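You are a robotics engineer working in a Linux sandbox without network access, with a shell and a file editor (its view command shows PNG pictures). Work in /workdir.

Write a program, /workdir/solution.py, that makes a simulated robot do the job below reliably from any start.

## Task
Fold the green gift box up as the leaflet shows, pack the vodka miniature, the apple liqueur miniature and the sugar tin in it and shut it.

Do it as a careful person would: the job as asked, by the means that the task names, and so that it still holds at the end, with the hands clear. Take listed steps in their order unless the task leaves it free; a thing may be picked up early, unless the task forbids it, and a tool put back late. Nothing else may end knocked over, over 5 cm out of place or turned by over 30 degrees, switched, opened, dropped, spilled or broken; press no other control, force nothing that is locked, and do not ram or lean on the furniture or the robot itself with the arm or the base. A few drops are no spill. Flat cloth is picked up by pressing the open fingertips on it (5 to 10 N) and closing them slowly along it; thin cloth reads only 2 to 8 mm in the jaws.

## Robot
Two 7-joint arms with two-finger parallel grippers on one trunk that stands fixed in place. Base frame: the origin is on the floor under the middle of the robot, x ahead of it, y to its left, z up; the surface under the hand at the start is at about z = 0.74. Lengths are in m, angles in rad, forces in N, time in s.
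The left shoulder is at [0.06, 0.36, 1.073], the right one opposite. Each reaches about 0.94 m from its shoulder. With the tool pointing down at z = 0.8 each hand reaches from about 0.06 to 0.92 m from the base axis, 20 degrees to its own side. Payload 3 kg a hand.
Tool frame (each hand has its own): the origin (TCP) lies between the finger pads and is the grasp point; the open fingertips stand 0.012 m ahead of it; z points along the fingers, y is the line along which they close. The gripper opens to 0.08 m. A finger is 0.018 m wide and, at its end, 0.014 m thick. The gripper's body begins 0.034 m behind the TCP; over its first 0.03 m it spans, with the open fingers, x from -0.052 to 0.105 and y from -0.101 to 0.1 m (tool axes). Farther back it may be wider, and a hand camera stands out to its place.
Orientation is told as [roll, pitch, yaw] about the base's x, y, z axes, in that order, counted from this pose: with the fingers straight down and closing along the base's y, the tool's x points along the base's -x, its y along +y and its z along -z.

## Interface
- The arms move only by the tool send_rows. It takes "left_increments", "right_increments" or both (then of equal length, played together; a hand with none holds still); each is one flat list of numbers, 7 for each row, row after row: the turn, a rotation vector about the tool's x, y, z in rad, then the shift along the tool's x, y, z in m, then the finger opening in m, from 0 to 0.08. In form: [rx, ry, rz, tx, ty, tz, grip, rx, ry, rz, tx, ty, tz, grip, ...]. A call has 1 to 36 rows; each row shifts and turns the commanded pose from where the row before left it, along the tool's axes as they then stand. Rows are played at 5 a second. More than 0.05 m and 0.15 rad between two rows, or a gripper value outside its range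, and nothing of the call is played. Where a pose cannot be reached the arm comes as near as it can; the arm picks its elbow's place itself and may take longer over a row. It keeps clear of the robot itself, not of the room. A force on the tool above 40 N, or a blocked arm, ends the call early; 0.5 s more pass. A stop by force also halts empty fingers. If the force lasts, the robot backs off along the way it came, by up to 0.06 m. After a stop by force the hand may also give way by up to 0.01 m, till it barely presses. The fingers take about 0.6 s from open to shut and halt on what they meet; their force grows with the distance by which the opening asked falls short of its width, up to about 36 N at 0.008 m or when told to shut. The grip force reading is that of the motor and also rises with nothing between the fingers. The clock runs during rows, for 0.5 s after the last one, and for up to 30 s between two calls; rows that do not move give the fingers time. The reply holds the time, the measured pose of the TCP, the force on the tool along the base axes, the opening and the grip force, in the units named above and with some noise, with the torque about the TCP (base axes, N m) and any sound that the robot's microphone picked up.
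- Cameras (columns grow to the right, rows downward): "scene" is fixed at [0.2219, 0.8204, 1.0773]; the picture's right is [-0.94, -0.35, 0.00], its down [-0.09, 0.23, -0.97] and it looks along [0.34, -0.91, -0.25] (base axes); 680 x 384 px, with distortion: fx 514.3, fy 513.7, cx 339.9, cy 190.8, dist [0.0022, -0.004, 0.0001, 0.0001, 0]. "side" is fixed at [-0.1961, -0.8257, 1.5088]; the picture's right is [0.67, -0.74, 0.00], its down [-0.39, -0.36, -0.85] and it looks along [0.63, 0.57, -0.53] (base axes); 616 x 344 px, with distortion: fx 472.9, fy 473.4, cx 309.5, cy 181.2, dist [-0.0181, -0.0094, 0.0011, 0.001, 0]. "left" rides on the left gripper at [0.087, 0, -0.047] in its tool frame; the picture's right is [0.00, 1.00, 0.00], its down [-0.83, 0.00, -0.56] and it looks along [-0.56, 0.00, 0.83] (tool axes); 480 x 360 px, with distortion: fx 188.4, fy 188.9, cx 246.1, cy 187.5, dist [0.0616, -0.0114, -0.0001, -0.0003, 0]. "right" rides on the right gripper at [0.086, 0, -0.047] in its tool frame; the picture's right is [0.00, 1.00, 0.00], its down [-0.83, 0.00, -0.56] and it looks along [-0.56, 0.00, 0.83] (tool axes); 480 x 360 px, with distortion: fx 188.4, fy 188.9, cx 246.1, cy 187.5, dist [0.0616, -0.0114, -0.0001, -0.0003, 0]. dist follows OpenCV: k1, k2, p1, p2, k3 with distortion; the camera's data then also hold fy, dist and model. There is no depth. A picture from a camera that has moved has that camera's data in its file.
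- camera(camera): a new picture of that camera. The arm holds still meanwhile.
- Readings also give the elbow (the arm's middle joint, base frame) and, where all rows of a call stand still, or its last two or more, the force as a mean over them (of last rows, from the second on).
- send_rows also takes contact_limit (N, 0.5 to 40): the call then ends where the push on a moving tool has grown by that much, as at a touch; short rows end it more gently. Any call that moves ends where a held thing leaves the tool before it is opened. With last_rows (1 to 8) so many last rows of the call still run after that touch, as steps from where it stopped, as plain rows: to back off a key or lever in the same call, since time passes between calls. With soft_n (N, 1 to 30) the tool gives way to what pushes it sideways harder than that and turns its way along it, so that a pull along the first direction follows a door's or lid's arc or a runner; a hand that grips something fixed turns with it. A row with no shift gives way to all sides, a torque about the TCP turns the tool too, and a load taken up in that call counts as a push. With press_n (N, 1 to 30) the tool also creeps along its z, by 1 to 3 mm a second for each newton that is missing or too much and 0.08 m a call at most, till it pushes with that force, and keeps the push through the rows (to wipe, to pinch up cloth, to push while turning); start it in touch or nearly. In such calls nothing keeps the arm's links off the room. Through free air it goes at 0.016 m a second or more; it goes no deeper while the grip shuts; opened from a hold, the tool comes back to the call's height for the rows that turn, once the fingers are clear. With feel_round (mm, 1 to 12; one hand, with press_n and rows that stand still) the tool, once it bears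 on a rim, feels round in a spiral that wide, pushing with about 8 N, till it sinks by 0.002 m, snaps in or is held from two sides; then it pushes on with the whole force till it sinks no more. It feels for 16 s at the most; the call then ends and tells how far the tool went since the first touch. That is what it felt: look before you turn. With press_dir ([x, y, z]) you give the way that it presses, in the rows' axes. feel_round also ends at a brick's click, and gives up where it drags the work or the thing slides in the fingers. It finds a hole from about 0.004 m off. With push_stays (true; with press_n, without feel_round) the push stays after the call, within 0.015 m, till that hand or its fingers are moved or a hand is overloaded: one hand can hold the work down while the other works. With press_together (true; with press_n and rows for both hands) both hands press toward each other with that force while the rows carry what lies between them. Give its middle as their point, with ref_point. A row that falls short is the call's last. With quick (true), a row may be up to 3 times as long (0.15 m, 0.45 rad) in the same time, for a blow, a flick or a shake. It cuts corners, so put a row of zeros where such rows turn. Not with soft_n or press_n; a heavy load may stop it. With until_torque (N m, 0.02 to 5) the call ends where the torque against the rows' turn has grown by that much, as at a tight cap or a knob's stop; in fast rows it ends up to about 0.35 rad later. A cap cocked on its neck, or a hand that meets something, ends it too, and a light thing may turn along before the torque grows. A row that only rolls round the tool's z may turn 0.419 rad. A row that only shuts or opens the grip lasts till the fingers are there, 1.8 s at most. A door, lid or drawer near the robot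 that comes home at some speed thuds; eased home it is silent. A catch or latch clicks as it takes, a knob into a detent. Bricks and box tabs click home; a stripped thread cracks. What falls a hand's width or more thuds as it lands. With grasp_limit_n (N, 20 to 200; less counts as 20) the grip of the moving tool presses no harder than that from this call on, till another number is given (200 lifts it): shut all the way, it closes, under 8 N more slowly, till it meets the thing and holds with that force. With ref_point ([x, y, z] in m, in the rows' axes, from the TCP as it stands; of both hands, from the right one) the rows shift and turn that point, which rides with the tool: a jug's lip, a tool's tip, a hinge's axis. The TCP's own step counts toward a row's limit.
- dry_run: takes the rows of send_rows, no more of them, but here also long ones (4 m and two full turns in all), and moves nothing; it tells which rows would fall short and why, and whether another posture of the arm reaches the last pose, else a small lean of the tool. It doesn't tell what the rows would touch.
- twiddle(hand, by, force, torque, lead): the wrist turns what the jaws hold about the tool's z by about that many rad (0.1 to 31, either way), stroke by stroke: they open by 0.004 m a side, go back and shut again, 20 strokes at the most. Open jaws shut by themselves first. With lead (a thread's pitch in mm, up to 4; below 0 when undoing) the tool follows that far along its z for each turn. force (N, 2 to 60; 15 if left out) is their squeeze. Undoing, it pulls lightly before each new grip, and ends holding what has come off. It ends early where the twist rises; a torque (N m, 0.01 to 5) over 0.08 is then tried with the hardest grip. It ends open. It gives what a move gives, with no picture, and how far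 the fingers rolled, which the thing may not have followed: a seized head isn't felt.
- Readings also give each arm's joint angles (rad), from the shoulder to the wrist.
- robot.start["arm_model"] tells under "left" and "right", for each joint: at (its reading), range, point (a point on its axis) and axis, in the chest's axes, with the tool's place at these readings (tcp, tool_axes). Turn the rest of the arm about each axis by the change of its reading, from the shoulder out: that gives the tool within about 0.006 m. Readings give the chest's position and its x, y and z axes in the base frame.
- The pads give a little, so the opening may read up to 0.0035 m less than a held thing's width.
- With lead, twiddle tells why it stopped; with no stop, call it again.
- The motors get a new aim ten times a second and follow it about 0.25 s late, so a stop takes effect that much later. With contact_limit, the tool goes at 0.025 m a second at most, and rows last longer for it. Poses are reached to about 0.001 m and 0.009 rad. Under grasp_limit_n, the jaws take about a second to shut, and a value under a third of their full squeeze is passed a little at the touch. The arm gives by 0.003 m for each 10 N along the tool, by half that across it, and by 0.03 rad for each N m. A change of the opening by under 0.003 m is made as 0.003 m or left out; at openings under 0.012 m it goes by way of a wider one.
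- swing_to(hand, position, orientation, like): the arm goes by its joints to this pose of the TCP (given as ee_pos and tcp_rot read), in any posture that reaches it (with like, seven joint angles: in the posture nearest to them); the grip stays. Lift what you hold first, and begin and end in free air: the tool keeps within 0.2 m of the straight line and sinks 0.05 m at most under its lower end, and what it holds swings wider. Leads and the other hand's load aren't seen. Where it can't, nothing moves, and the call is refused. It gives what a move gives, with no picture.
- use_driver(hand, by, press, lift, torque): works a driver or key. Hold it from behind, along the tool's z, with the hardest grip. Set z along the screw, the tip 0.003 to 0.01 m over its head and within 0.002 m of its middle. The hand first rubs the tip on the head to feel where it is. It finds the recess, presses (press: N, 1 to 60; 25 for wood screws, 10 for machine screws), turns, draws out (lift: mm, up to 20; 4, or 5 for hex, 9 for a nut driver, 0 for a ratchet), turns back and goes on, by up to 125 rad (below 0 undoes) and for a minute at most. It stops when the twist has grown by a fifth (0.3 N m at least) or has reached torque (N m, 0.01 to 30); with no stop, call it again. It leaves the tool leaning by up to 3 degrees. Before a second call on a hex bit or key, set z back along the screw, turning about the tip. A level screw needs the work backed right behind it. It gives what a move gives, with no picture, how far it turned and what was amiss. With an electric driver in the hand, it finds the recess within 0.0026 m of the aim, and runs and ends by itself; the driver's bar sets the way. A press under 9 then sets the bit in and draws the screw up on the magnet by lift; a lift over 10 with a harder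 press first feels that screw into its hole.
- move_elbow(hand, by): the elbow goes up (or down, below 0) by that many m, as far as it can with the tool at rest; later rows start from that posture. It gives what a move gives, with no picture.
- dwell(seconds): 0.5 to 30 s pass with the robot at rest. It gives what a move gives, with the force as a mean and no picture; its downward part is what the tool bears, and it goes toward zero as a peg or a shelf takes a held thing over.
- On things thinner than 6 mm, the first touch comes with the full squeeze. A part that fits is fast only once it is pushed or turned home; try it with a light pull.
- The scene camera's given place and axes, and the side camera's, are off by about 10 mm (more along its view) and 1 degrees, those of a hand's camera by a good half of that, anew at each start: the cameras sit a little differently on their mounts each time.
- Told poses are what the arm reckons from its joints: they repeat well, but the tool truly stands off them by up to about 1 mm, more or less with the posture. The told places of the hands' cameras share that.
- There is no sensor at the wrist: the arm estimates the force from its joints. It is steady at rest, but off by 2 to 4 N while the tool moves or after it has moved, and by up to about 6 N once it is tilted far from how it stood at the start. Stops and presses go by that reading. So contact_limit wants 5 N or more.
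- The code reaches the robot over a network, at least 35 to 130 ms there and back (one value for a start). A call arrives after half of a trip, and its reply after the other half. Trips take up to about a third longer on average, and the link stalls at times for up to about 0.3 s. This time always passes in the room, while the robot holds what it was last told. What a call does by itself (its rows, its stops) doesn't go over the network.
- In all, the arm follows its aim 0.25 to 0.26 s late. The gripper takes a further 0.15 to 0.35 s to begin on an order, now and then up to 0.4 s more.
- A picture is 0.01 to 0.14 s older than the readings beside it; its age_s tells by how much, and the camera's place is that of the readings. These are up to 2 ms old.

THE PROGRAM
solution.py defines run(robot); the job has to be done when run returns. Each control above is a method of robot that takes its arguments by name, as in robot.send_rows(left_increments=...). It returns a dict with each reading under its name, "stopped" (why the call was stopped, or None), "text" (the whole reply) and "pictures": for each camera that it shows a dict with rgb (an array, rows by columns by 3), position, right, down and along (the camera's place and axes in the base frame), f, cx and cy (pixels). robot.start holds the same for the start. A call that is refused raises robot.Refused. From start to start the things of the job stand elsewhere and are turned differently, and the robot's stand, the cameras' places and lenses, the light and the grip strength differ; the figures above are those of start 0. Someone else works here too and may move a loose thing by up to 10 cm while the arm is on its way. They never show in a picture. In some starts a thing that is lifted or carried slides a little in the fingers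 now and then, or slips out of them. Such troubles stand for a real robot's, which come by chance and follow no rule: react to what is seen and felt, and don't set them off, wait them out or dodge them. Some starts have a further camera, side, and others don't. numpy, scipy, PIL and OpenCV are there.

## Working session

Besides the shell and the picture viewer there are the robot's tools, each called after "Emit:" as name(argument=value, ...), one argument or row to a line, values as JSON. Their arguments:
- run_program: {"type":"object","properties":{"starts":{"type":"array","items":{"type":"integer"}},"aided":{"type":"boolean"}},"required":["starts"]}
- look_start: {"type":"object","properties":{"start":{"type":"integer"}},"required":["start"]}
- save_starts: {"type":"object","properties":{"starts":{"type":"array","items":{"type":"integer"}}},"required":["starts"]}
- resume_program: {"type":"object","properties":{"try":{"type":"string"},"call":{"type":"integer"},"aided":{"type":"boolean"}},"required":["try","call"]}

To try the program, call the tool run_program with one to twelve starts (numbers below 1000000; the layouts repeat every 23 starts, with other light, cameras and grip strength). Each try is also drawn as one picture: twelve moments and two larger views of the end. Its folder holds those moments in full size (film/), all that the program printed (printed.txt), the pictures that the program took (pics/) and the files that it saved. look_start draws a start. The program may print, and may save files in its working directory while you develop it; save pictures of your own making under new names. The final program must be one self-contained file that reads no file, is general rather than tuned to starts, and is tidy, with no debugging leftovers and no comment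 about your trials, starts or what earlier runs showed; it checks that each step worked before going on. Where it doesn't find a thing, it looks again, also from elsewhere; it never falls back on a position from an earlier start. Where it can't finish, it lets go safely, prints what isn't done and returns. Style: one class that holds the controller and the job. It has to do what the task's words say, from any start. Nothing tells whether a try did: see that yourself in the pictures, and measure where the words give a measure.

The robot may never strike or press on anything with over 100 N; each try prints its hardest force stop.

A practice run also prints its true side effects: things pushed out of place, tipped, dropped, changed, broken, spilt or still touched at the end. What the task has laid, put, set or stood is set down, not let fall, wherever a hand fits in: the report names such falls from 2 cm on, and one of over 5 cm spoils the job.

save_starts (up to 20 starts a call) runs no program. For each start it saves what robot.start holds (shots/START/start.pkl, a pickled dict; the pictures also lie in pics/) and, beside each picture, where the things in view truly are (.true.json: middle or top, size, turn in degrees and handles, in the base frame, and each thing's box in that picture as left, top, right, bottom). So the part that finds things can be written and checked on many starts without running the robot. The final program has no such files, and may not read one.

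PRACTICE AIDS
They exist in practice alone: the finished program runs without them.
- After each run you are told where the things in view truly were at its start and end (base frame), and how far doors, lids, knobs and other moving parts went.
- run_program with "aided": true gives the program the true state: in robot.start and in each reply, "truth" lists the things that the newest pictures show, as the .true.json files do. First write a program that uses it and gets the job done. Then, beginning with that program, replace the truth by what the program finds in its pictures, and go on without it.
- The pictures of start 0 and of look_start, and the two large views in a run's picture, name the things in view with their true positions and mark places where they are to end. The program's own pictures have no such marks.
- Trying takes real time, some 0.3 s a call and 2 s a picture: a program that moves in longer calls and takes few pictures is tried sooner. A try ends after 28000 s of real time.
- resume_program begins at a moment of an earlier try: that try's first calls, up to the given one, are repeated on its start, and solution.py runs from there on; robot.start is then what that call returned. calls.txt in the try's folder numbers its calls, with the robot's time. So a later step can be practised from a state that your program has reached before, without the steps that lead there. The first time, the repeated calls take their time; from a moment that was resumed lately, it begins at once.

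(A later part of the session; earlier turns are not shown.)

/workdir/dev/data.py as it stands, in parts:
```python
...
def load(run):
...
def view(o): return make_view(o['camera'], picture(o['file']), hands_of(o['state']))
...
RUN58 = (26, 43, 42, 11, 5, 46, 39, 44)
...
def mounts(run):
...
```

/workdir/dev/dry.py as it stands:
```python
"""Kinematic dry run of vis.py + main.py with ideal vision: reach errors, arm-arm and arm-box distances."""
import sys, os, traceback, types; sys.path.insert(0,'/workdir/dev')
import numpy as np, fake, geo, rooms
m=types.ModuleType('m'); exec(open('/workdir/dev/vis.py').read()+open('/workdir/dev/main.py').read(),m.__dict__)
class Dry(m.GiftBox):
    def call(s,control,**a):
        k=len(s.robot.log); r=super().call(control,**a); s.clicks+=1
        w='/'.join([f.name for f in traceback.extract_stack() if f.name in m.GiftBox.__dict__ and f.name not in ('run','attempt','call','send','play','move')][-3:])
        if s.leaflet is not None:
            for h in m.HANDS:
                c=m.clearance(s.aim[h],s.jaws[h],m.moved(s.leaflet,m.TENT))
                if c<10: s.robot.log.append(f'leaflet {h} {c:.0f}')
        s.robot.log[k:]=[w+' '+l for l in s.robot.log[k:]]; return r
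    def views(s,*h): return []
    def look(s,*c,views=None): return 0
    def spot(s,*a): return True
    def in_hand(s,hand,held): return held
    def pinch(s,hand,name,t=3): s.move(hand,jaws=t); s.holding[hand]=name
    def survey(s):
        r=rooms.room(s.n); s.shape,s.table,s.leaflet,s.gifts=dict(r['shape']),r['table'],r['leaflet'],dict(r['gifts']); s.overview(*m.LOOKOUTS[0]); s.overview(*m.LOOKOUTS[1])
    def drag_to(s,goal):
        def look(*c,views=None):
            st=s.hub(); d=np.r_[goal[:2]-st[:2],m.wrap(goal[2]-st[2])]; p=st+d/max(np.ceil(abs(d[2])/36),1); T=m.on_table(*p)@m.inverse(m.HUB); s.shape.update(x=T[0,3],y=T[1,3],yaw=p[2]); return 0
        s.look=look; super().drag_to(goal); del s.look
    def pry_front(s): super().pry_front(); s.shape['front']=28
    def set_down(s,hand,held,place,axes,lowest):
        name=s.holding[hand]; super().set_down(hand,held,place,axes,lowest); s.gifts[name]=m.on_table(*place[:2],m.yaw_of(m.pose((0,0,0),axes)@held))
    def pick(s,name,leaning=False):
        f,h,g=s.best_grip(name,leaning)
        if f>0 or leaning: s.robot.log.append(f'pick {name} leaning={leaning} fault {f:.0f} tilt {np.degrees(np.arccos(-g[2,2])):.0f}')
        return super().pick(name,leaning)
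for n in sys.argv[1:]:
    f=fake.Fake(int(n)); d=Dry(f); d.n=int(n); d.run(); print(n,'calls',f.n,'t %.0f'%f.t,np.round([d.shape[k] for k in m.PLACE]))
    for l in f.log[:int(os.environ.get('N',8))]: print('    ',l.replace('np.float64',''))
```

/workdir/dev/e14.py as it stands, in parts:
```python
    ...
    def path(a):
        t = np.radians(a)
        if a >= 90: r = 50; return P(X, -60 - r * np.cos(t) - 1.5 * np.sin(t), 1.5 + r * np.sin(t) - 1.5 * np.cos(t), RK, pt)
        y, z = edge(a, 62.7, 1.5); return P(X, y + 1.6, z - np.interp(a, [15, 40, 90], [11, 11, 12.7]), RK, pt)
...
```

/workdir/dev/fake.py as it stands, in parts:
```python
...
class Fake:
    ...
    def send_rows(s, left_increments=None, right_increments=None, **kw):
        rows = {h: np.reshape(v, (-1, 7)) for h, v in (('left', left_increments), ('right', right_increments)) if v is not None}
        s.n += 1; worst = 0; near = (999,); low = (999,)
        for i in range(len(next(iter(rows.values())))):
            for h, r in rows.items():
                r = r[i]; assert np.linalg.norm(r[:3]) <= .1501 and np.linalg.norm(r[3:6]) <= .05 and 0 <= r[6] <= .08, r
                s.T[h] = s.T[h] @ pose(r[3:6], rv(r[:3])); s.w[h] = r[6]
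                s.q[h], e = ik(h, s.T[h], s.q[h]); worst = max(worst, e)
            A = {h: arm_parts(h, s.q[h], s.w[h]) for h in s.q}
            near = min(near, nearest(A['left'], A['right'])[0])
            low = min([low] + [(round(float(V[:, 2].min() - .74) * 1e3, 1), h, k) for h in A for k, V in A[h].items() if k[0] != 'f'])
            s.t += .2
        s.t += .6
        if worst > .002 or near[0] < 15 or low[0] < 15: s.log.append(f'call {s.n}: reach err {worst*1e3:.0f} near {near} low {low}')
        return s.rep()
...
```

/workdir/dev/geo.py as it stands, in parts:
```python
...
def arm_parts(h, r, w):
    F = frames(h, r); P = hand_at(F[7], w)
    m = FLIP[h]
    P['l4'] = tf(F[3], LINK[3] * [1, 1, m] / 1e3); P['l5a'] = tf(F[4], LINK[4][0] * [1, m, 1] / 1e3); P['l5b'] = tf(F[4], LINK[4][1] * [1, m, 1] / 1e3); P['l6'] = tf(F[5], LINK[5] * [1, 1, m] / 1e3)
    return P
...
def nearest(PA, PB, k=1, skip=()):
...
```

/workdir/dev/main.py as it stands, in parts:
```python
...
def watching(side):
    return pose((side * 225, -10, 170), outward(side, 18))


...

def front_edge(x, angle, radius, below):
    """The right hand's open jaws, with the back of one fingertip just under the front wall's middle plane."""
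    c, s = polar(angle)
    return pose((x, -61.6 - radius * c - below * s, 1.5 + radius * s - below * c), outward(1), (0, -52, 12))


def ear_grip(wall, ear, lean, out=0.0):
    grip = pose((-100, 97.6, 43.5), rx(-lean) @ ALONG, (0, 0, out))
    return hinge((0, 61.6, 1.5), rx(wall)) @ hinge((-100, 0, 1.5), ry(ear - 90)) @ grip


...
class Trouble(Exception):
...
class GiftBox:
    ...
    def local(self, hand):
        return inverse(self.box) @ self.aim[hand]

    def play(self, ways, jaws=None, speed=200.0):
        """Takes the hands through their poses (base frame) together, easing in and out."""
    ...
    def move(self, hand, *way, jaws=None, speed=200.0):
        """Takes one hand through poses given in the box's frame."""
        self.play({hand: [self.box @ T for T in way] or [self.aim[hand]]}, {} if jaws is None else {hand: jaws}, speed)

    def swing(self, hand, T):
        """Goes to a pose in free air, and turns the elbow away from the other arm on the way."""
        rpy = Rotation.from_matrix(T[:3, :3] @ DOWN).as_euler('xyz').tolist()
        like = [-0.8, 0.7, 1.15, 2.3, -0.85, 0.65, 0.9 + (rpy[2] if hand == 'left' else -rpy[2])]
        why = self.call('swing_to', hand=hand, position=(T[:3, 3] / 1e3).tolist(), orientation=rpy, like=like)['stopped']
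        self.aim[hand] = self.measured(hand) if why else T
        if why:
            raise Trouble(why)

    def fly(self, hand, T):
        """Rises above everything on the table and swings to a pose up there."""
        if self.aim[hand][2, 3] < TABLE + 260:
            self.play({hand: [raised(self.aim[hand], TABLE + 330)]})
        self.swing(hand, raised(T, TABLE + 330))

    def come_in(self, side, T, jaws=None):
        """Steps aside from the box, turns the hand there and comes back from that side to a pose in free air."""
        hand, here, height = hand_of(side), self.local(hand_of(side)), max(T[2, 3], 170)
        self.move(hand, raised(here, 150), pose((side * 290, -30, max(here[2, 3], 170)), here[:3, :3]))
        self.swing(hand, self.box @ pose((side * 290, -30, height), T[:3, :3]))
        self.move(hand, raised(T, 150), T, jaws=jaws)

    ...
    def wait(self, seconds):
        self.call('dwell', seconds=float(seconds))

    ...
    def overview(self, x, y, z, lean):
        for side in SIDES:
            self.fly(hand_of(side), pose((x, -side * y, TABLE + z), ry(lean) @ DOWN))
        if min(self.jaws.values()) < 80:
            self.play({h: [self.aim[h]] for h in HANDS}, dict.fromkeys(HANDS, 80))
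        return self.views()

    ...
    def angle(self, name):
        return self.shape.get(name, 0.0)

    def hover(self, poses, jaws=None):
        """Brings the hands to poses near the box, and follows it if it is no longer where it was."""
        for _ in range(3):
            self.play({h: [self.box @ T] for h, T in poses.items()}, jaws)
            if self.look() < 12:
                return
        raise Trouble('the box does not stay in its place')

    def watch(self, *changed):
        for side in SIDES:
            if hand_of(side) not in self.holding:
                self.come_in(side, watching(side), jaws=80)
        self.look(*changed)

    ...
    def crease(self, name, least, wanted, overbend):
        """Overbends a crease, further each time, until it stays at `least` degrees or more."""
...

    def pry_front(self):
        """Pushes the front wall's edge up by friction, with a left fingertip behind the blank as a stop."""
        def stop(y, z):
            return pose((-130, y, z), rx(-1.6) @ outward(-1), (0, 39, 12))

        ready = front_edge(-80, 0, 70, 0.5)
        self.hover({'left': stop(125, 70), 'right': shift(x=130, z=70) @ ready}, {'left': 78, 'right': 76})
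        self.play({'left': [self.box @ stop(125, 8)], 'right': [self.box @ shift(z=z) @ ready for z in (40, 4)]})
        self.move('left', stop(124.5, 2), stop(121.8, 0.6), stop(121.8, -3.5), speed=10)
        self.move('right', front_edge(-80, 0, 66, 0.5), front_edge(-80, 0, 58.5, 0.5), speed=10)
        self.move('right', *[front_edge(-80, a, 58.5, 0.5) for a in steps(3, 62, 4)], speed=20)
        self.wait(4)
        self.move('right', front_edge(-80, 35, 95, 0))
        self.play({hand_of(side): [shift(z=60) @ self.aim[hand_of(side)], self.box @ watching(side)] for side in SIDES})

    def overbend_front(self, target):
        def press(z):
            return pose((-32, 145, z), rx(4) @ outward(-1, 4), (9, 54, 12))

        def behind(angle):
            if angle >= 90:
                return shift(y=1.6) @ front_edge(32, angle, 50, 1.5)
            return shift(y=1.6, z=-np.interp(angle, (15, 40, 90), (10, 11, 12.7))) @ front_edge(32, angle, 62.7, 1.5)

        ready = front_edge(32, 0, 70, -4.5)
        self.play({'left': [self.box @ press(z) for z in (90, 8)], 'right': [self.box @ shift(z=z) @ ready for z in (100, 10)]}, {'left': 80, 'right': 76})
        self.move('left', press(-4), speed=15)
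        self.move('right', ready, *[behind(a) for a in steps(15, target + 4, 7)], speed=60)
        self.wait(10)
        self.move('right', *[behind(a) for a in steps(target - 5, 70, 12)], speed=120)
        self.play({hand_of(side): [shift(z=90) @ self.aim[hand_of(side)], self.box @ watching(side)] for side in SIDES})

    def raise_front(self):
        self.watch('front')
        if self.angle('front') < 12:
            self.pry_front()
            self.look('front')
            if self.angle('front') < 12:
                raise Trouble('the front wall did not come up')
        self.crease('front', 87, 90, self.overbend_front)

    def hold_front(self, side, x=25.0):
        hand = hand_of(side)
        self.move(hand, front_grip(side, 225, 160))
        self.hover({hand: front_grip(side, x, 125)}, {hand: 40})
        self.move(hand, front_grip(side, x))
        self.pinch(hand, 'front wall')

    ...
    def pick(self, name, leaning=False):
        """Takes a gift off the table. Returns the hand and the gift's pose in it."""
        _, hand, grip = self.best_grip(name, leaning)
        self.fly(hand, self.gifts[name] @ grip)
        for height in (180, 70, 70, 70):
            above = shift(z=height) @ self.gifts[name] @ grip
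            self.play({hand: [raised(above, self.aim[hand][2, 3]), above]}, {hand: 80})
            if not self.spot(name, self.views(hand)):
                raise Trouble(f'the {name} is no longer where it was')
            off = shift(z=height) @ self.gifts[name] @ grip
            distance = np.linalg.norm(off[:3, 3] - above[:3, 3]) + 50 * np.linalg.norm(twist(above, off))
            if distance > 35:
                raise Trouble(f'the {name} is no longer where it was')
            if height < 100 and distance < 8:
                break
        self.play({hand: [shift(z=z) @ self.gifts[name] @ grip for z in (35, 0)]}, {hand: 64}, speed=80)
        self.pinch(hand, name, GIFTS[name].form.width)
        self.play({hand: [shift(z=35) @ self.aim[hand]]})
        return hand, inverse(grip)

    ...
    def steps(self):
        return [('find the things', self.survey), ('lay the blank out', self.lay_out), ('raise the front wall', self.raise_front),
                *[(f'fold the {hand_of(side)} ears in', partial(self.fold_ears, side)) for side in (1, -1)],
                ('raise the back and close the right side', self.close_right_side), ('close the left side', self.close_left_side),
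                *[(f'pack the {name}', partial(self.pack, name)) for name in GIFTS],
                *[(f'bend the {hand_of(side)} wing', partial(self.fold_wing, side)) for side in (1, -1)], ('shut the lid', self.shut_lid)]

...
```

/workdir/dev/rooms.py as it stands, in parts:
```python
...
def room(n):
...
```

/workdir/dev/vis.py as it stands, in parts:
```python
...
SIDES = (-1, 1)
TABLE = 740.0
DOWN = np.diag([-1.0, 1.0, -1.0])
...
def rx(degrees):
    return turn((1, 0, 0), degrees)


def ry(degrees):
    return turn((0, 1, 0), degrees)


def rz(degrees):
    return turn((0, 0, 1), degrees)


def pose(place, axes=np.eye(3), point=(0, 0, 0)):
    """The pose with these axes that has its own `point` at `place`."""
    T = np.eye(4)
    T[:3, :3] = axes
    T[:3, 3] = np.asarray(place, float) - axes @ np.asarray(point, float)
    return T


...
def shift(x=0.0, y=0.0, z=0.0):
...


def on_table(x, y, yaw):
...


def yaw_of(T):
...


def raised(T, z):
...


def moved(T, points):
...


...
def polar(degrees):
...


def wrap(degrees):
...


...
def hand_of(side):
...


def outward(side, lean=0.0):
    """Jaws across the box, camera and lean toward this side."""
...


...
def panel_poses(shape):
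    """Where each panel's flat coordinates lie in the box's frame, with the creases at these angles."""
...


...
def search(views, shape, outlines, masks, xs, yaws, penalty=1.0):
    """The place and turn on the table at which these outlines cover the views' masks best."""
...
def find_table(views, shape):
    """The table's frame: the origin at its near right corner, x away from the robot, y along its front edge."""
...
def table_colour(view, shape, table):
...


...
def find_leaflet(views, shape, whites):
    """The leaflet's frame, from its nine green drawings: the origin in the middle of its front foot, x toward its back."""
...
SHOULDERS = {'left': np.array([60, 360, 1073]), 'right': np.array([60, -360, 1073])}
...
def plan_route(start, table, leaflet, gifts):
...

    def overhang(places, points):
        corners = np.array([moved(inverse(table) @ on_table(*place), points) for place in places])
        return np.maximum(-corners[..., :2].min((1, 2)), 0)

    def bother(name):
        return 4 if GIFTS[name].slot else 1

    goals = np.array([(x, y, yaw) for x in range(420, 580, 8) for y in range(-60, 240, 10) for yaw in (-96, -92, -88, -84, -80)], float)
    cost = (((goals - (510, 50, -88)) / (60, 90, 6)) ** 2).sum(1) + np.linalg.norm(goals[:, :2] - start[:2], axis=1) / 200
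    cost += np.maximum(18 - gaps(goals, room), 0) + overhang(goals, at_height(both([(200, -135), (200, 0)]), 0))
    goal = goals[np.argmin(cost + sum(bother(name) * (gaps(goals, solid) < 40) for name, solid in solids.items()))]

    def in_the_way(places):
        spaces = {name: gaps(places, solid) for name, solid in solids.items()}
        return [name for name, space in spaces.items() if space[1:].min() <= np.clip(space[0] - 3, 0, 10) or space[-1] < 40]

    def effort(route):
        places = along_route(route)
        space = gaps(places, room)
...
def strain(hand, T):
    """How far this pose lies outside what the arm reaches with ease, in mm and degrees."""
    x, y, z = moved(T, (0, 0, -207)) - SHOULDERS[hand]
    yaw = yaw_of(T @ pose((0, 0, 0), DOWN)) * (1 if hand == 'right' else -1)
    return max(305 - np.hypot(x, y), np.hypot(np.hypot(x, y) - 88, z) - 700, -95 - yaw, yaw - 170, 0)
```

```bash
cd /workdir && cat > dev/ed.py <<'E'
class Ed:
    def __init__(s, f): s.f = '/workdir/dev/' + f; s.s = open(s.f).read()
    def __enter__(s): return s
    def __exit__(s, t, *a):
        if t is None: open(s.f, 'w').write(s.s)
    def rep(s, a, b, n=1):
        assert s.s.count(a) == n, (s.s.count(a), a); s.s = s.s.replace(a, b)
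    def cut(s, a, b, new):
        assert s.s.count(a) == 1, a
        i = s.s.index(a); j = s.s.index(b, i + 1) if b else len(s.s); s.s = s.s[:i] + new + s.s[j:]
E
python3 - <<'E'
import sys; sys.path.insert(0,'/workdir/dev')
from ed import Ed
with Ed('main.py') as e:
    e.cut("def front_edge(","def ear_grip(",'''def front_edge(side, x, angle, radius, below):
    """Open jaws with the back of one fingertip this far below the front wall's middle plane."""
    c, s = polar(angle)
    return pose((side * x, -61.6 - radius * c - below * s, 1.5 + radius * s - below * c), outward(side), (0, -side * 52, 12))


''')
    e.cut("    def pry_front(","    def hold_front(",'''    def pry_front(self, side):
        """Pushes the front wall's edge up by friction, with a fingertip of the other hand behind the blank as a stop."""
        def stop(y, z):
            return pose((-side * 130, y, z), rx(-1.6) @ outward(-side), (0, side * 39, 12))

        hand, holder, edge = hand_of(side), hand_of(-side), partial(front_edge, side, -80, below=0.5)
        self.hover({holder: stop(125, 70), hand: shift(x=side * 130, z=70) @ edge(0, 70)}, {holder: 78, hand: 76})
        self.play({holder: [self.box @ stop(125, 8)], hand: [self.box @ shift(z=z) @ edge(0, 70) for z in (40, 4)]})
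        self.move(holder, stop(124.5, 2), stop(121.8, 0.6), stop(121.8, -3.5), speed=10)
        self.move(hand, edge(0, 66), edge(0, 58.5), speed=10)
        self.move(hand, *[edge(a, 58.5) for a in steps(3, 62, 4)], speed=20)
        self.wait(4)
        self.move(hand, edge(35, 95))
        self.stand_back()

    def overbend_front(self, side, target):
        def press(z):
            return pose((-side * 50, 140, z), outward(-side, 4) @ rx(-side * 3), (9, -side * 54, 12))

        def behind(angle):
            if angle >= 90:
                return shift(y=1.6) @ front_edge(side, 40, angle, 50, 1.5)
            return shift(y=1.6, z=-np.interp(angle, (40, 90), (11, 12.7))) @ front_edge(side, 40, angle, 62.7, 1.5)

        hand, holder, ready = hand_of(side), hand_of(-side), front_edge(side, 40, 0, 70, -4.5)
        self.play({holder: [self.box @ press(z) for z in (90, 8)], hand: [self.box @ shift(z=z) @ ready for z in (100, 10)]}, {holder: 80, hand: 76})
        self.move(holder, press(-4), speed=15)
        self.move(hand, ready, *[behind(a) for a in steps(15, target + 4, 7)], speed=60)
        self.wait(10)
        self.move(hand, *[behind(a) for a in steps(target - 5, 70, 12)], speed=120)
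        self.stand_back()

    def stand_back(self):
        self.play({hand_of(side): [raised(self.aim[hand_of(side)], TABLE + 110), self.box @ watching(side)] for side in SIDES})

    def raise_front(self):
        self.watch('front')
        side = SIDE
        if self.angle('front') < 12:
            self.pry_front(side)
            self.look('front')
            if self.angle('front') < 12:
                raise Trouble('the front wall did not come up')
        self.crease('front', 87, 90, partial(self.overbend_front, side))

''')
E
sed -i 's/^for n in sys.argv\[1:\]:/for n in sys.argv[1:] if __name__=="__main__" else []:/' dev/dry.py
cat > /tmp/g.py <<'E'
import sys,re; sys.path.insert(0,'/workdir/dev')
from dry import *
m.SIDE=int(sys.argv[1])
for X in (385,460,525):
  row=[]
  for Y in (-20,50,120,200):
    f=fake.Fake(22); d=Dry(f); d.shape=dict(x=X,y=Y,yaw=-88); d.raise_front()
    row.append(' '.join(str(min([float(re.findall(r'near \((?:np.float64\()?([\d.]+)',l)[0]) for l in f.log if k in l and 'near' in l]+[15])) for k in ('pry','overbend'))+('!' if any(re.search(r'err [1-9]|swing',l) for l in f.log) else ''))
  print(m.SIDE,X,' | '.join(row))
E
python3 /tmp/g.py 1 > /tmp/d1.txt & python3 /tmp/g.py -1; wait; cat /tmp/d1.txt
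```

```text
Traceback (most recent call last):
  File "/tmp/g.py", line 7, in <module>
    f=fake.Fake(22); d=Dry(f); d.shape=dict(x=X,y=Y,yaw=-88); d.raise_front()
                                                              ~~~~~~~~~~~~~^^
  File "<string>", line 888, in raise_front
TypeError: Dry.pry_front() takes 1 positional argument but 2 were given
Traceback (most recent call last):
  File "/tmp/g.py", line 7, in <module>
    f=fake.Fake(22); d=Dry(f); d.shape=dict(x=X,y=Y,yaw=-88); d.raise_front()
                                                              ~~~~~~~~~~~~~^^
  File "<string>", line 888, in raise_front
TypeError: Dry.pry_front() takes 1 positional argument but 2 were given
```

```bash
cd /workdir && sed -i 's/def pry_front(s): super().pry_front()/def pry_front(s,side): super().pry_front(side)/' dev/dry.py; python3 /tmp/g.py 1 > /tmp/d1.txt & python3 /tmp/g.py -1; wait; cat /tmp/d1.txt
```

```text
-1 385 15 15 | 15 15 | 15 15! | 15 15!
-1 460 9.2 15 | 12.8 15 | 15 15 | 15 15!
-1 525 2.2 15 | 6.3 15 | 9.1 15 | 10.6 15!
1 385 15 15 | 15 15 | 15 15 | 9.6 15
1 460 15 15 | 15 15 | 9.9 15 | 0.0 15
1 525 14.0 15 | 7.0 15 | 0.0 15 | 0.0 15
```

```bash
cd /workdir && cat > /tmp/g.py <<'E'
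import sys,re; sys.path.insert(0,'/workdir/dev')
from dry import *
def arm(h,T,w,k):
    T=T.copy(); T[:3,3]/=1e3; yaw=np.radians(m.yaw_of(T@m.pose((0,0,0),m.DOWN)))
    like=np.array([-0.8,0.7,1.15,2.3,-0.85,0.65,0.9+(yaw if h=='left' else -yaw)]); like[1]*=k; like[4]*=k
    q,e=geo.ik(h,T,like,100); return geo.arm_parts(h,q,w),e
for side in (1,-1):
 for kh,kw,x in ((1,1,-80),(.5,1,-80),(1.6,1,-80),(2.2,1,-80),(1,1,-65)):
  out=[]
  for X,Y in ((460,120),(460,200),(525,30),(525,120)):
    B=m.on_table(X,Y,-88)
    A,e1=arm(m.hand_of(-side),B@m.pose((-side*130,122,0),m.rx(-1.6)@m.outward(-side),(0,side*39,12)),.078,kh)
    C,e2=arm(m.hand_of(side),B@m.front_edge(side,x,62,58.5,.5),.076,kw); r=geo.nearest(A,C)[0]
    out.append(f'{r[0]:.0f} {r[1]}-{r[2]}'+'!'*int(e1+e2>.002))
  print(side,kh,kw,x,' | '.join(out))
E
python3 /tmp/g.py
```

```text
1 1 1 -80 11 l5b-body | 0 l5b-body | 11 l5b-body | 0 l5b-body
1 0.5 1 -80 2 l5b-body | 0 l5b-body | 5 l5b-body | 0 l5b-body
1 1.6 1 -80 21 l5b-body | 5 l5b-body | 21 body-body | 9 l5b-body
1 2.2 1 -80 21 body-body | 10 l5b-body | 21 body-body | 15 l5b-body
1 1 1 -65 23 l5b-body | 9 l5b-body | 23 l5b-body | 11 l5b-body
-1 1 1 -80 19 l5b-l7 | 22 l5b-l7 | 6 l5b-l7 | 10 l5b-l7
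-1 0.5 1 -80 15 l5b-l7 | 18 l5b-l7 | 2 l5b-l7 | 7 l5b-l7
-1 1.6 1 -80 29 l5b-l7 | 30 body-body | 12 l5b-l7 | 15 l5b-l7
-1 2.2 1 -80 30 body-body | 30 body-body | 15 l5b-l7 | 20 l5b-l7
-1 1 1 -65 31 l5b-l7 | 35 l5b-l7 | 14 l5b-l7 | 18 l5b-l7
```

```bash
cd /workdir && python3 - <<'E'
import sys; sys.path.insert(0,'/workdir/dev')
from ed import Ed
with Ed('main.py') as e:
    e.rep("def pry_front(self, side):","def pry_front(self):")
    e.rep("        hand, holder, edge = hand_of(side), hand_of(-side), partial(front_edge, side, -80, below=0.5)","        side = -1 if self.shape['y'] - 5 * wrap(self.shape['yaw'] + 90) > 60 else 1\n        hand, holder, edge = hand_of(side), hand_of(-side), partial(front_edge, side, -70, below=0.5)")
    e.cut("    def overbend_front(","    def stand_back(",'''    def overbend_front(self, target):
        def press(z):
            return pose((-50, 140, z), outward(-1, 4) @ rx(-3), (9, -54, 12))

        def behind(angle):
            if angle >= 90:
                return shift(y=1.6) @ front_edge(1, 40, angle, 50, 1.5)
            return shift(y=1.6, z=-np.interp(angle, (40, 90), (11, 12.7))) @ front_edge(1, 40, angle, 62.7, 1.5)

        ready = front_edge(1, 40, 0, 70, -4.5)
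        self.play({'left': [self.box @ press(z) for z in (90, 8)], 'right': [self.box @ shift(z=z) @ ready for z in (100, 10)]}, {'left': 80, 'right': 76})
        self.move('left', press(-4), speed=15)
        self.move('right', ready, *[behind(a) for a in steps(15, target + 4, 7)], speed=60)
        self.wait(10)
        self.move('right', *[behind(a) for a in steps(target - 5, 70, 12)], speed=120)
        self.stand_back()

''')
    e.rep("        side = SIDE\n",""); e.rep("self.pry_front(side)","self.pry_front()"); e.rep("partial(self.overbend_front, side)","self.overbend_front")
with Ed('vis.py') as e:
    e.rep("for yaw in (-96, -92, -88, -84, -80)], float)","for yaw in range(-102, -77, 4)], float)")
    e.rep("(510, 50, -88)) / (60, 90, 6))","(510, 50, -89)) / (60, 90, 8))")
    e.rep("    goal = goals[np.argmin(",'''    for side in SIDES:
        wrists = np.array([moved(on_table(*place), (side * 200, -140, 0)) for place in goals]) - SHOULDERS[hand_of(side)]
        cost += np.maximum(300 - np.hypot(wrists[:, 0], wrists[:, 1]), 0) / 8
    goal = goals[np.argmin(''')
from data import *
import rooms
for n in RUN58:
    s=mounts(f'058_start{n}'); V=[view(o) for o in load(f'058_start{n}') if o['tag']=='over']; r=rooms.room(n%23)
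    r['table']=find_table(V[:2],s); r['leaflet']=find_leaflet(V,s,{v['name']:table_colour(v,s,r['table']) for v in V[:2]}); pickle.dump(r,open(f'/workdir/dev/rooms/{n%23}.pkl','wb'))
E
sed -i 's/def pry_front(s,side): super().pry_front(side)/def pry_front(s): super().pry_front()/; s/for l in f.log\[:int/for l in [l for l in f.log if not ("roll_side" in l and "err 0" in l and ("body'"'"', '"'"'b" in l))][:int/' dev/dry.py
N=10 python3 dev/dry.py 0 1 2 3 4 5 6 7 8 9 10 11 > /tmp/d1.txt 2>&1 & N=10 python3 dev/dry.py 12 13 14 15 16 17 18 19 20 21 22 > /tmp/d2.txt 2>&1; wait; cat /tmp/d1.txt /tmp/d2.txt | grep -v "^The box" | sed 's/ low .*//'
```

```text
0 calls 287 t 611 [518. 113. 266.]
     pick sugar tin leaning=True fault 0 tilt 0
     pack call 186: reach err 0 near (0.0, 'body', 'l6')
     seek/overview/fly call 188: reach err 0 near (0.0, 'bbox', 'body')
     seek/overview/fly call 203: reach err 0 near (0.0, 'body', 'l7')
1 calls 264 t 561 [470.  30. -90.]
     pack call 163: reach err 0 near (3.7, 'body', 'l6')
     seek/overview/fly call 165: reach err 0 near (0.0, 'body', 'body')
2 calls 265 t 566 [462.   7. -86.]
     seek/overview/fly call 166: reach err 0 near (0.0, 'body', 'body')
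3 calls 299 t 629 [462.  57. -86.]
     pick sugar tin leaning=True fault 0 tilt 0
     pick vodka miniature leaning=True fault 0 tilt 20
     pack call 198: reach err 0 near (0.0, 'body', 'l6')
     seek/overview/fly call 200: reach err 0 near (0.0, 'body', 'body')
4 calls 264 t 563 [454. 150. -90.]
     pick/fly/swing swing right err 0.03053363126297266
     pack/pick/pick call 153: reach err 31 near (207.9, 'body', 'cam')
     pack/set_down/set_down call 159: reach err 0 near (0.0, 'f-', 'l6')
     pack/set_down/set_down call 162: reach err 0 near (0.0, 'body', 'l6')
     pack call 163: reach err 0 near (0.0, 'bbox', 'l6')
     seek/overview/fly call 165: reach err 0 near (0.0, 'bbox', 'bbox')
     pack/set_down/set_down call 174: reach err 0 near (0.0, 'f-', 'l6')
     pack/set_down/set_down call 177: reach err 0 near (0.0, 'body', 'l6')
     pack call 178: reach err 0 near (0.0, 'body', 'l6')
     seek/overview/fly call 180: reach err 0 near (0.0, 'body', 'body')
5 calls 265 t 567 [486. 167. -86.]
     raise_front/crease/overbend_front call 28: reach err 0 near (12.4, 'l5b', 'body')
     raise_front/crease/overbend_front call 30: reach err 0 near (12.4, 'l5b', 'body')
     pack/set_down/set_down call 163: reach err 0 near (3.8, 'body', 'l6')
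     pack call 164: reach err 0 near (0.0, 'bbox', 'l6')
     seek/overview/fly call 166: reach err 0 near (0.0, 'bbox', 'body')
     pack/set_down/set_down call 175: reach err 0 near (4.2, 'f-', 'l6')
     pack/set_down/set_down call 178: reach err 0 near (0.0, 'body', 'l6')
     pack call 179: reach err 0 near (0.0, 'body', 'l6')
     seek/overview/fly call 181: reach err 0 near (0.0, 'bbox', 'body')
6 calls 264 t 561 [510.  -0. -90.]
     seek/overview/fly call 165: reach err 0 near (0.0, 'body', 'l7')
7 calls 265 t 565 [478. 100. -90.]
     pack call 164: reach err 0 near (0.0, 'body', 'l6')
     seek/overview/fly call 166: reach err 0 near (0.0, 'bbox', 'body')
     pack/set_down/set_down call 178: reach err 0 near (2.2, 'body', 'l6')
     pack call 179: reach err 0 near (0.0, 'body', 'l6')
     seek/overview/fly call 181: reach err 0 near (0.0, 'body', 'body')
8 calls 265 t 565 [438.  40. -90.]
     pack call 164: reach err 0 near (0.0, 'body', 'l6')
     seek/overview/fly call 166: reach err 0 near (0.0, 'body', 'body')
     shut_lid/crease/overbend_tuck call 248: reach err 0 near (41.1, 'body', 'l5b')
     shut_lid/crease/overbend_tuck call 252: reach err 94 near (46.3, 'l5b', 'l5b')
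     shut_lid call 253: reach err 374 near (152.7, 'l5b', 'l6')
     shut_lid call 254: reach err 328 near (56.0, 'l5b', 'l6')
     shut_lid call 256: reach err 17 near (50.4, 'l5b', 'l6')
     shut_lid call 257: reach err 15 near (42.9, 'l5b', 'l6')
     shut_lid call 258: reach err 68 near (46.5, 'l5b', 'l6')
     shut_lid/watch/come_in call 263: reach err 129 near (131.2, 'l5b', 'l6')
9 calls 265 t 564 [446. 103. -94.]
     raise_front/crease/overbend_front call 28: reach err 0 near (13.1, 'l5b', 'body')
     raise_front/crease/overbend_front call 30: reach err 0 near (13.2, 'l5b', 'body')
     pack/set_down/set_down call 160: reach err 0 near (9.0, 'body', 'l6')
     pack/set_down/set_down call 163: reach err 0 near (2.8, 'body', 'l6')
     pack call 164: reach err 0 near (0.0, 'body', 'l6')
     seek/overview/fly call 166: reach err 0 near (0.0, 'bbox', 'body')
     pack/set_down/set_down call 178: reach err 0 near (1.5, 'body', 'l6')
     pack call 179: reach err 0 near (0.0, 'body', 'l6')
     seek/overview/fly call 181: reach err 0 near (0.0, 'body', 'body')
10 calls 293 t 619 [454. 110. -90.]
     pick sugar tin leaning=True fault 0 tilt 0
     pack/set_down/set_down call 188: reach err 0 near (9.3, 'body', 'l6')
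     pack/set_down/set_down call 191: reach err 0 near (0.0, 'body', 'l6')
     pack call 192: reach err 0 near (0.0, 'body', 'l6')
     seek/overview/fly call 194: reach err 0 near (0.0, 'bbox', 'body')
     pack/set_down/set_down call 203: reach err 0 near (8.0, 'f-', 'l6')
     pack/set_down/set_down call 206: reach err 0 near (0.0, 'f-', 'l6')
     pack call 207: reach err 0 near (0.0, 'body', 'l6')
     seek/overview/fly call 209: reach err 0 near (0.0, 'body', 'body')
11 calls 280 t 589 [ 391.  210. -102.]
     pick sugar tin leaning=True fault 0 tilt 0
     pry_front/pry_front/hover call 33: reach err 49 near (153.9, 'body', 'body')
     pry_front/pry_front/stand_back call 40: reach err 132 near (71.6, 'body', 'body')
     raise_front/crease/overbend_front call 41: reach err 129 near (88.6, 'l4', 'l6')
     raise_front/crease/overbend_front call 42: reach err 88 near (126.9, 'l4', 'l6')
     raise_front/crease/overbend_front call 43: reach err 0 near (69.6, 'l4', 'l6')
     raise_front/crease/overbend_front call 45: reach err 0 near (69.5, 'l4', 'l6')
     crease/overbend_front/stand_back call 46: reach err 131 near (80.3, 'l4', 'l6')
     fold_ears/watch/come_in call 47: reach err 157 near (283.8, 'bbox', 'bbox')
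     close_left_side/watch/come_in call 135: reach err 27 near (22.8, 'body', 'body')
12 calls 264 t 563 [462.  30. -90.]
     pack call 163: reach err 0 near (3.0, 'body', 'l6')
     seek/overview/fly call 165: reach err 0 near (0.0, 'body', 'body')
13 calls 259 t 554 [520.  38. -85.]
     pack call 158: reach err 0 near (12.0, 'body', 'l6')
     seek/overview/fly call 160: reach err 0 near (0.0, 'body', 'l7')
14 calls 265 t 564 [462.  -0. -90.]
     seek/overview/fly call 166: reach err 0 near (0.0, 'body', 'body')
     shut_lid/crease/overbend_tuck call 248: reach err 0 near (74.8, 'body', 'l5b')
     shut_lid/crease/overbend_tuck call 250: reach err 0 near (76.0, 'body', 'l5b')
15 calls 265 t 567 [470. 110. -90.]
     pack/set_down/set_down call 160: reach err 0 near (9.8, 'body', 'l6')
     pack/set_down/set_down call 163: reach err 0 near (0.0, 'body', 'l6')
     pack call 164: reach err 0 near (0.0, 'body', 'l6')
     seek/overview/fly call 166: reach err 0 near (0.0, 'bbox', 'body')
     pack/set_down/set_down call 178: reach err 0 near (0.1, 'body', 'l6')
     pack call 179: reach err 0 near (0.0, 'body', 'l6')
     seek/overview/fly call 181: reach err 0 near (0.0, 'body', 'body')
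16 calls 264 t 564 [462. 100. -90.]
     pack/set_down/set_down call 159: reach err 0 near (9.1, 'body', 'l6')
     pack/set_down/set_down call 162: reach err 0 near (5.7, 'body', 'l6')
     pack call 163: reach err 0 near (0.0, 'body', 'l6')
     seek/overview/fly call 165: reach err 0 near (0.0, 'bbox', 'body')
     pack/set_down/set_down call 177: reach err 0 near (2.2, 'body', 'l6')
     pack call 178: reach err 0 near (0.0, 'body', 'l6')
     seek/overview/fly call 180: reach err 0 near (0.0, 'body', 'body')
17 calls 264 t 565 [422. 136. -98.]
     pry_front/pry_front/hover call 17: reach err 21 near (139.5, 'body', 'body')
     raise_front/pry_front/pry_front call 18: reach err 17 near (72.2, 'body', 'body')
     pack/set_down/set_down call 159: reach err 0 near (1.0, 'f-', 'l6')
     pack/set_down/set_down call 162: reach err 0 near (0.0, 'body', 'l6')
     pack call 163: reach err 0 near (0.0, 'body', 'l6')
     seek/overview/fly call 165: reach err 0 near (0.0, 'body', 'bbox')
     pack/set_down/set_down call 174: reach err 0 near (0.0, 'f-', 'l6')
     pack/set_down/set_down call 177: reach err 0 near (0.0, 'body', 'l6')
     pack call 178: reach err 0 near (0.0, 'body', 'l6')
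     seek/overview/fly call 180: reach err 0 near (0.0, 'body', 'body')
18 calls 264 t 562 [502.  60. -90.]
     raise_front/pry_front/pry_front call 21: reach err 0 near (14.0, 'l5b', 'body')
     raise_front/pry_front/pry_front call 23: reach err 0 near (14.5, 'l5b', 'body')
     pack call 163: reach err 0 near (0.0, 'body', 'l6')
     seek/overview/fly call 165: reach err 0 near (0.0, 'body', 'body')
19 calls 276 t 591 [454. 143. -94.]
     fold_ears/crease/overbend_front_ear call 59: reach err 0 near (11.3, 'l5b', 'bbox')
     pack/set_down/set_down call 171: reach err 0 near (0.0, 'f-', 'l6')
     pack/set_down/set_down call 174: reach err 0 near (0.0, 'body', 'l6')
     pack call 175: reach err 0 near (0.0, 'bbox', 'l6')
     seek/overview/fly call 177: reach err 0 near (0.0, 'bbox', 'bbox')
     pack/set_down/set_down call 186: reach err 0 near (0.0, 'f-', 'l6')
     pack/set_down/set_down call 189: reach err 0 near (0.0, 'body', 'l6')
     pack call 190: reach err 0 near (0.0, 'body', 'l6')
     seek/overview/fly call 192: reach err 0 near (0.0, 'body', 'body')
20 calls 304 t 651 [470.  47. -86.]
     pick sugar tin leaning=True fault 0 tilt 0
     pack call 203: reach err 0 near (0.0, 'body', 'l6')
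     seek/overview/fly call 205: reach err 0 near (0.0, 'body', 'body')
21 calls 278 t 593 [470.  10. -90.]
     pick vodka miniature leaning=True fault 0 tilt 14
     seek/overview/fly call 179: reach err 0 near (0.0, 'body', 'body')
22 calls 264 t 562 [462.  63. -94.]
     pack call 163: reach err 0 near (0.0, 'body', 'l6')
     seek/overview/fly call 165: reach err 0 near (0.0, 'body', 'body')
     pack/set_down/set_down call 177: reach err 0 near (13.7, 'body', 'l6')
```

```bash
cd /workdir && python3 - <<'E'
import sys; sys.path.insert(0,'/workdir/dev')
from ed import Ed
with Ed('main.py') as e:
    e.rep("side = -1 if self.shape['y'] - 5 * wrap(self.shape['yaw'] + 90) > 60 else 1","side = -1 if self.shape['y'] > 70 and self.shape['x'] > 445 else 1")
    e.rep("like = [-0.8, 0.7, 1.15, 2.3, -0.85,","like = [-0.8, 0.7 * K, 1.15, 2.3, -0.85 * K,")
    e.rep("""        for side in SIDES:
            self.fly(hand_of(side), pose((x,""","""        for side in sorted(SIDES, key=lambda side: -side * self.aim[hand_of(side)][1, 3]):
            self.fly(hand_of(side), pose((x,""")
    e.rep("""        self.fly(hand, self.gifts[name] @ grip)
""","""        idle = 1 if hand == 'left' else -1
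        self.fly(hand_of(idle), pose((500, self.shape['y'] - idle * 420, 0), outward(1, 0) @ rz(-90 + 60 * idle)))
        self.fly(hand, self.gifts[name] @ grip)
""")
    e.rep("outward(1, 0) @ rz(-90 + 60 * idle)","rz(60 * idle) @ DOWN")
with Ed('dry.py') as e:
    e.rep("class Dry","m.K=float(os.environ.get('K',1))\nclass Dry")
    e.cut("    for l in [l for",None,'''    seen={}
    for l in f.log:
        if 'roll_side' in l and 'err 0' in l and "body', 'b" in l: continue
        k=l.split()[0].split('/')[-1]; g=re.search(r'err (\\d+) near \\((?:np.float64\\()?([\\d.]+).*low \\(([-\\d.]+)',l)
        if g: a=seen.setdefault(k,[0,99,99]); a[:]=max(a[0],int(g[1])),min(a[1],int(float(g[2]))),min(a[2],int(float(g[3])))
        else: seen[l.split(' ',1)[1][:50]]=''
    print('   ',*[f'{k}{v}' for k,v in seen.items()])
''')
    e.rep("import sys, os,","import re, sys, os,"); e.rep("np.round([d.shape[k] for k in m.PLACE]))","np.round([d.shape[k] for k in m.PLACE]),end='')")
E
L="0 4 5 8 11 14 17 19"; K=1 python3 dev/dry.py $L > /tmp/d1.txt 2>&1 & K=1.6 python3 dev/dry.py $L > /tmp/d2.txt 2>&1; wait; cat /tmp/d1.txt /tmp/d2.txt | grep -v "^The box"
```

```text
0 calls 291 t 611 [518. 113. 266.]    sugar tin leaning=True fault 0 tilt 0
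4 calls 267 t 564 [454. 150. -90.]    swing right err 0.03053363126297266 pick[31, 99, 99]
5 calls 268 t 567 [486. 167. -86.]    overbend_front[0, 12, 38]
8 calls 268 t 567 [438.  40. -90.]    overbend_tuck[94, 41, 12] shut_lid[374, 42, 26] come_in[129, 99, 99]
11 calls 284 t 590 [ 391.  210. -102.]    sugar tin leaning=True fault 0 tilt 0 pry_front[0, 0, 40] come_in[100, 22, 99] swing right err 0.1067736978746313 overbend_wing[101, 37, 99]
14 calls 268 t 565 [462.  -0. -90.]    overbend_tuck[0, 74, -18]
17 calls 267 t 566 [422. 136. -98.]    pry_front[0, 3, 40] swing right err 0.04645461661137675 come_in[42, 99, 99] overbend_wing[40, 35, 67]
19 calls 279 t 592 [454. 143. -94.]    overbend_front_ear[0, 11, 44]
0 calls 291 t 611 [518. 113. 266.]    sugar tin leaning=True fault 0 tilt 0
4 calls 267 t 564 [454. 150. -90.]    swing right err 0.01714852191125454 pick[17, 99, 99]
5 calls 268 t 567 [486. 167. -86.]    overbend_wing[23, 45, 68] come_in[23, 99, 99]
8 calls 268 t 567 [438.  40. -90.]   
11 calls 284 t 590 [ 391.  210. -102.]    sugar tin leaning=True fault 0 tilt 0 pry_front[0, 0, 40] swing right err 0.04966131998505898 come_in[82, 99, 99] overbend_wing[178, 99, 94]
14 calls 268 t 565 [462.  -0. -90.]   
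17 calls 267 t 566 [422. 136. -98.]    pry_front[0, 10, 40] overbend_wing[55, 56, 66]
19 calls 279 t 592 [454. 143. -94.]    overbend_wing[12, 43, 66]
```

```bash
cd /workdir && python3 - <<'E'
import sys; sys.path.insert(0,'/workdir/dev')
from ed import Ed
with Ed('main.py') as e:
    e.cut("        hand, here, height = hand_of(side), self.local","        self.move(hand, raised(T, 150), T",'''        hand, here, aside = hand_of(side), self.local(hand_of(side)), (side * 290, np.clip(T[1, 3], -10, 80))
        self.move(hand, raised(here, 150), pose((side * 290, np.clip(here[1, 3], -10, 80), max(here[2, 3], 170)), here[:3, :3]))
        self.swing(hand, self.box @ pose((*aside, max(T[2, 3], 170)), T[:3, :3]))
''')
with Ed('vis.py') as e:
    e.rep("range(-102, -77, 4)","(-93, -90, -87, -84)"); e.rep("-95 - yaw","-60 - yaw")
E
K=1.6 python3 dev/dry.py 0 1 2 3 4 5 6 7 8 9 10 11 > /tmp/d1.txt 2>&1 & K=1.6 python3 dev/dry.py 12 13 14 15 16 17 18 19 20 21 22 > /tmp/d2.txt 2>&1; wait; cat /tmp/d1.txt /tmp/d2.txt | grep -v "^The box"
```

```text
0 calls 291 t 608 [518. 112. 267.]    sugar tin leaning=True fault 0 tilt 0 come_in[16, 99, 99]
1 calls 267 t 558 [470.  30. -90.]   
2 calls 268 t 564 [470.  -2. -87.]   
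3 calls 304 t 625 [454.  58. -87.]    sugar tin leaning=True fault 0 tilt 0 vodka miniature leaning=True fault 0 tilt 20
4 calls 267 t 561 [454. 142. -93.]   
5 calls 268 t 563 [494. 168. -87.]   
6 calls 267 t 558 [510.  -0. -90.]   
7 calls 268 t 562 [470.  88. -87.]   
8 calls 268 t 563 [438.  40. -90.]   
9 calls 268 t 561 [438. 102. -93.]   
10 calls 297 t 615 [470. 108. -87.]    sugar tin leaning=True fault 0 tilt 0
11 calls 276 t 579 [390. 202. -93.]    pry_front[0, 11, 40] overbend_front_ear[10, 71, 44] overbend_wing[65, 51, 66]
12 calls 267 t 560 [462.  30. -90.]   
13 calls 262 t 551 [520.  38. -85.]   
14 calls 268 t 561 [462.  -0. -90.]   
15 calls 268 t 564 [470. 110. -90.]    come_in[11, 99, 99]
16 calls 267 t 561 [462. 100. -90.]    come_in[11, 99, 99]
17 calls 267 t 561 [422. 122. -93.]    overbend_wing[10, 44, 66]
18 calls 267 t 559 [502.  60. -90.]   
19 calls 279 t 588 [446. 142. -93.]    overbend_wing[4, 43, 66]
20 calls 308 t 649 [478.  38. -87.]    sugar tin leaning=True fault 0 tilt 0
21 calls 282 t 591 [470.  10. -90.]    vodka miniature leaning=True fault 0 tilt 14
22 calls 267 t 560 [454.  62. -93.]   
```

```bash
cd /workdir && python3 - <<'E'
import sys; sys.path.insert(0,'/workdir/dev')
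from ed import Ed
with Ed('fake.py') as e:
    e.rep("worst = max(worst, e)\n","worst = max(worst, e)\n                if e > .002 and e == worst and os.environ.get('Q'): print(s.n, h, np.round(s.q[h], 2), (s.T[h][:3, 3] * 1e3).round(), s.T[h][:3, 2].round(1), round(e * 1e3))\n")
E
Q=1 K=1.6 python3 dev/dry.py 0 15 > /tmp/d1.txt 2>&1 & Q=1 K=1.6 python3 dev/dry.py 17 > /tmp/d2.txt 2>&1; wait; cat /tmp/d1.txt /tmp/d2.txt | grep -v "^The box" | head -30
```

```text
244 right [-0.82  0.77  0.83  2.23 -1.88 -0.53  2.08] [ 540. -154.  939.] [ 0.3  0.8 -0.5] 6
244 right [-0.85  0.78  0.83  2.24 -1.91 -0.53  2.08] [ 540. -166.  939.] [ 0.3  0.8 -0.5] 10
244 right [-0.87  0.78  0.84  2.24 -1.92 -0.53  2.08] [ 540. -171.  939.] [ 0.3  0.8 -0.5] 13
244 right [-0.88  0.78  0.84  2.25 -1.92 -0.53  2.08] [ 539. -174.  939.] [ 0.3  0.8 -0.5] 14
244 right [-0.88  0.78  0.84  2.25 -1.93 -0.53  2.08] [ 539. -176.  939.] [ 0.3  0.8 -0.5] 15
244 right [-0.89  0.79  0.84  2.25 -1.93 -0.53  2.08] [ 539. -179.  939.] [ 0.3  0.8 -0.5] 16
0 calls 291 t 608 [518. 112. 267.]    sugar tin leaning=True fault 0 tilt 0 come_in[16, 99, 99]
221 right [-0.89  0.74  0.85  2.3  -1.95 -0.56  2.07] [ 506. -166.  939.] [ 0.2  0.8 -0.5] 5
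221 right [-0.91  0.75  0.85  2.31 -1.96 -0.56  2.07] [ 506. -172.  939.] [ 0.2  0.8 -0.5] 7
221 right [-0.91  0.75  0.85  2.31 -1.97 -0.56  2.07] [ 506. -175.  939.] [ 0.2  0.8 -0.5] 8
221 right [-0.92  0.75  0.85  2.31 -1.97 -0.56  2.07] [ 506. -177.  939.] [ 0.2  0.8 -0.5] 9
221 right [-0.93  0.75  0.85  2.31 -1.98 -0.56  2.07] [ 506. -180.  939.] [ 0.2  0.8 -0.5] 11
15 calls 268 t 564 [470. 110. -90.]    come_in[11, 99, 99]
212 right [-0.95  1.72  1.22  2.36 -2.36  0.43  2.07] [443.  23. 879.] [ 0.3  0.8 -0.5] 4
212 right [-0.93  1.72  1.22  2.35 -2.36  0.43  2.07] [445.  29. 879.] [ 0.3  0.8 -0.5] 7
212 right [-0.91  1.72  1.23  2.33 -2.35  0.43  2.07] [447.  35. 879.] [ 0.3  0.8 -0.5] 9
212 right [-0.9   1.72  1.24  2.32 -2.34  0.43  2.07] [450.  40. 879.] [ 0.3  0.8 -0.5] 10
212 right [-0.89  1.72  1.24  2.31 -2.34  0.43  2.07] [451.  41. 879.] [ 0.3  0.8 -0.5] 10
214 right [-0.88  1.72  1.24  2.3  -2.34  0.43  2.07] [454.  44. 879.] [ 0.3  0.8 -0.5] 10
17 calls 267 t 561 [422. 122. -93.]    overbend_wing[10, 44, 66]
```

```bash
cd /workdir && cat > /tmp/g.py <<'E'
import sys,re; sys.path.insert(0,'/workdir/dev')
from dry import *
def way(side):
    hand=m.hand_of(side); axes=m.rz(-side*15)@m.ry(side*60)@m.ALONG
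    def at(angle):
        place = m.panel_poses({'back': 88, hand + ' wing': angle})[hand + ' wing'] @ m.shift(side * 128, 192)
        return m.pose(place[:3, 3] - place[:3, 2] * (np.abs(place[:3, 2] @ axes[:, :2]) @ (9, 14)), axes, (0, 0, 12))
    return [m.pose((side*290,80,175),axes),m.pose((side*220,80,175),axes)]+[at(a) for a in (-25,20,60,100,130,160,100,60)]+[m.pose((side*220,30,200),axes),m.pose((side*290,30,200),axes)]
side=int(sys.argv[1]); h=m.hand_of(side)
for name,like in (('K1',[-0.8,0.7,1.15,2.3,-0.85,0.65,0.9]),('K.4',[-0.8,0.3,1.15,2.3,-0.35,0.65,0.9]),('up',[0,0,0,2.3,0,0.65,0]),('up2',[0,0.2,0,2.3,-1,0.65,0.9]),('in',[0.8,0.4,-.8,2.3,-0.5,0.65,0.5])):
  out=[]
  for X,Y in ((400,200),(430,120),(440,0),(480,150),(520,0),(520,120)):
    B=m.on_table(X,Y,-90); q=np.array(like,float); worst=9; err=0
    for T in way(side):
        T=B@T; T[:3,3]/=1e3; q,e=geo.ik(h,T,q,100); worst=min(worst,np.min(np.minimum(q-geo.LO,geo.HI-q))); err=max(err,e)
    out.append(f'{worst:.2f}'+(f'!{err*1e3:.0f}' if err>.002 else ''))
  print(side,name,' | '.join(out),q.round(1))
E
python3 /tmp/g.py 1 > /tmp/d1.txt & python3 /tmp/g.py -1; wait; cat /tmp/d1.txt
```

```text
-1 K1 0.19 | 0.26 | 0.24 | 0.31 | 0.33 | 0.31 [-1.8  1.4  1.4  2.4 -0.5  0.8  0.2]
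-1 K.4 0.16 | 0.21 | 0.21 | 0.37 | 0.44 | 0.48 [-1.8  1.1  1.4  2.4 -0.1  0.7 -0. ]
-1 up 0.28 | 0.35 | 0.35 | 0.50 | 0.59 | 0.62 [-0.3  0.2 -0.1  2.3  1.1  1.3 -0.9]
-1 up2 0.28 | 0.35 | 0.35 | 0.50 | 0.59 | 0.62 [-0.9  0.2  0.5  2.3  1.1  1.1 -0.9]
-1 in 0.29 | 0.35 | 0.35 | 0.50 | 0.59 | 0.62 [-0.1  0.2 -0.3  2.3  1.2  1.3 -0.9]
1 K1 0.04!18 | 0.02 | 0.24 | 0.14 | 0.33 | 0.28 [-1.3  1.3  1.3  2.5 -0.8  0.2  0.7]
1 K.4 0.05!20 | 0.07 | 0.21 | 0.17 | 0.44 | 0.29 [-1.3  1.1  1.4  2.6 -0.3  0.1  0.3]
1 up 0.34 | 0.34 | 0.35 | 0.51 | 0.59 | 0.61 [-0.1  0.1  0.2  2.4  1.6  0.9 -0.9]
1 up2 0.34 | 0.34 | 0.35 | 0.51 | 0.59 | 0.61 [-0.9  0.2  1.   2.4  1.5  0.7 -0.9]
1 in 0.34 | 0.34 | 0.35 | 0.51 | 0.59 | 0.61 [ 0.3  0.1 -0.1  2.4  1.6  0.9 -0.9]
```

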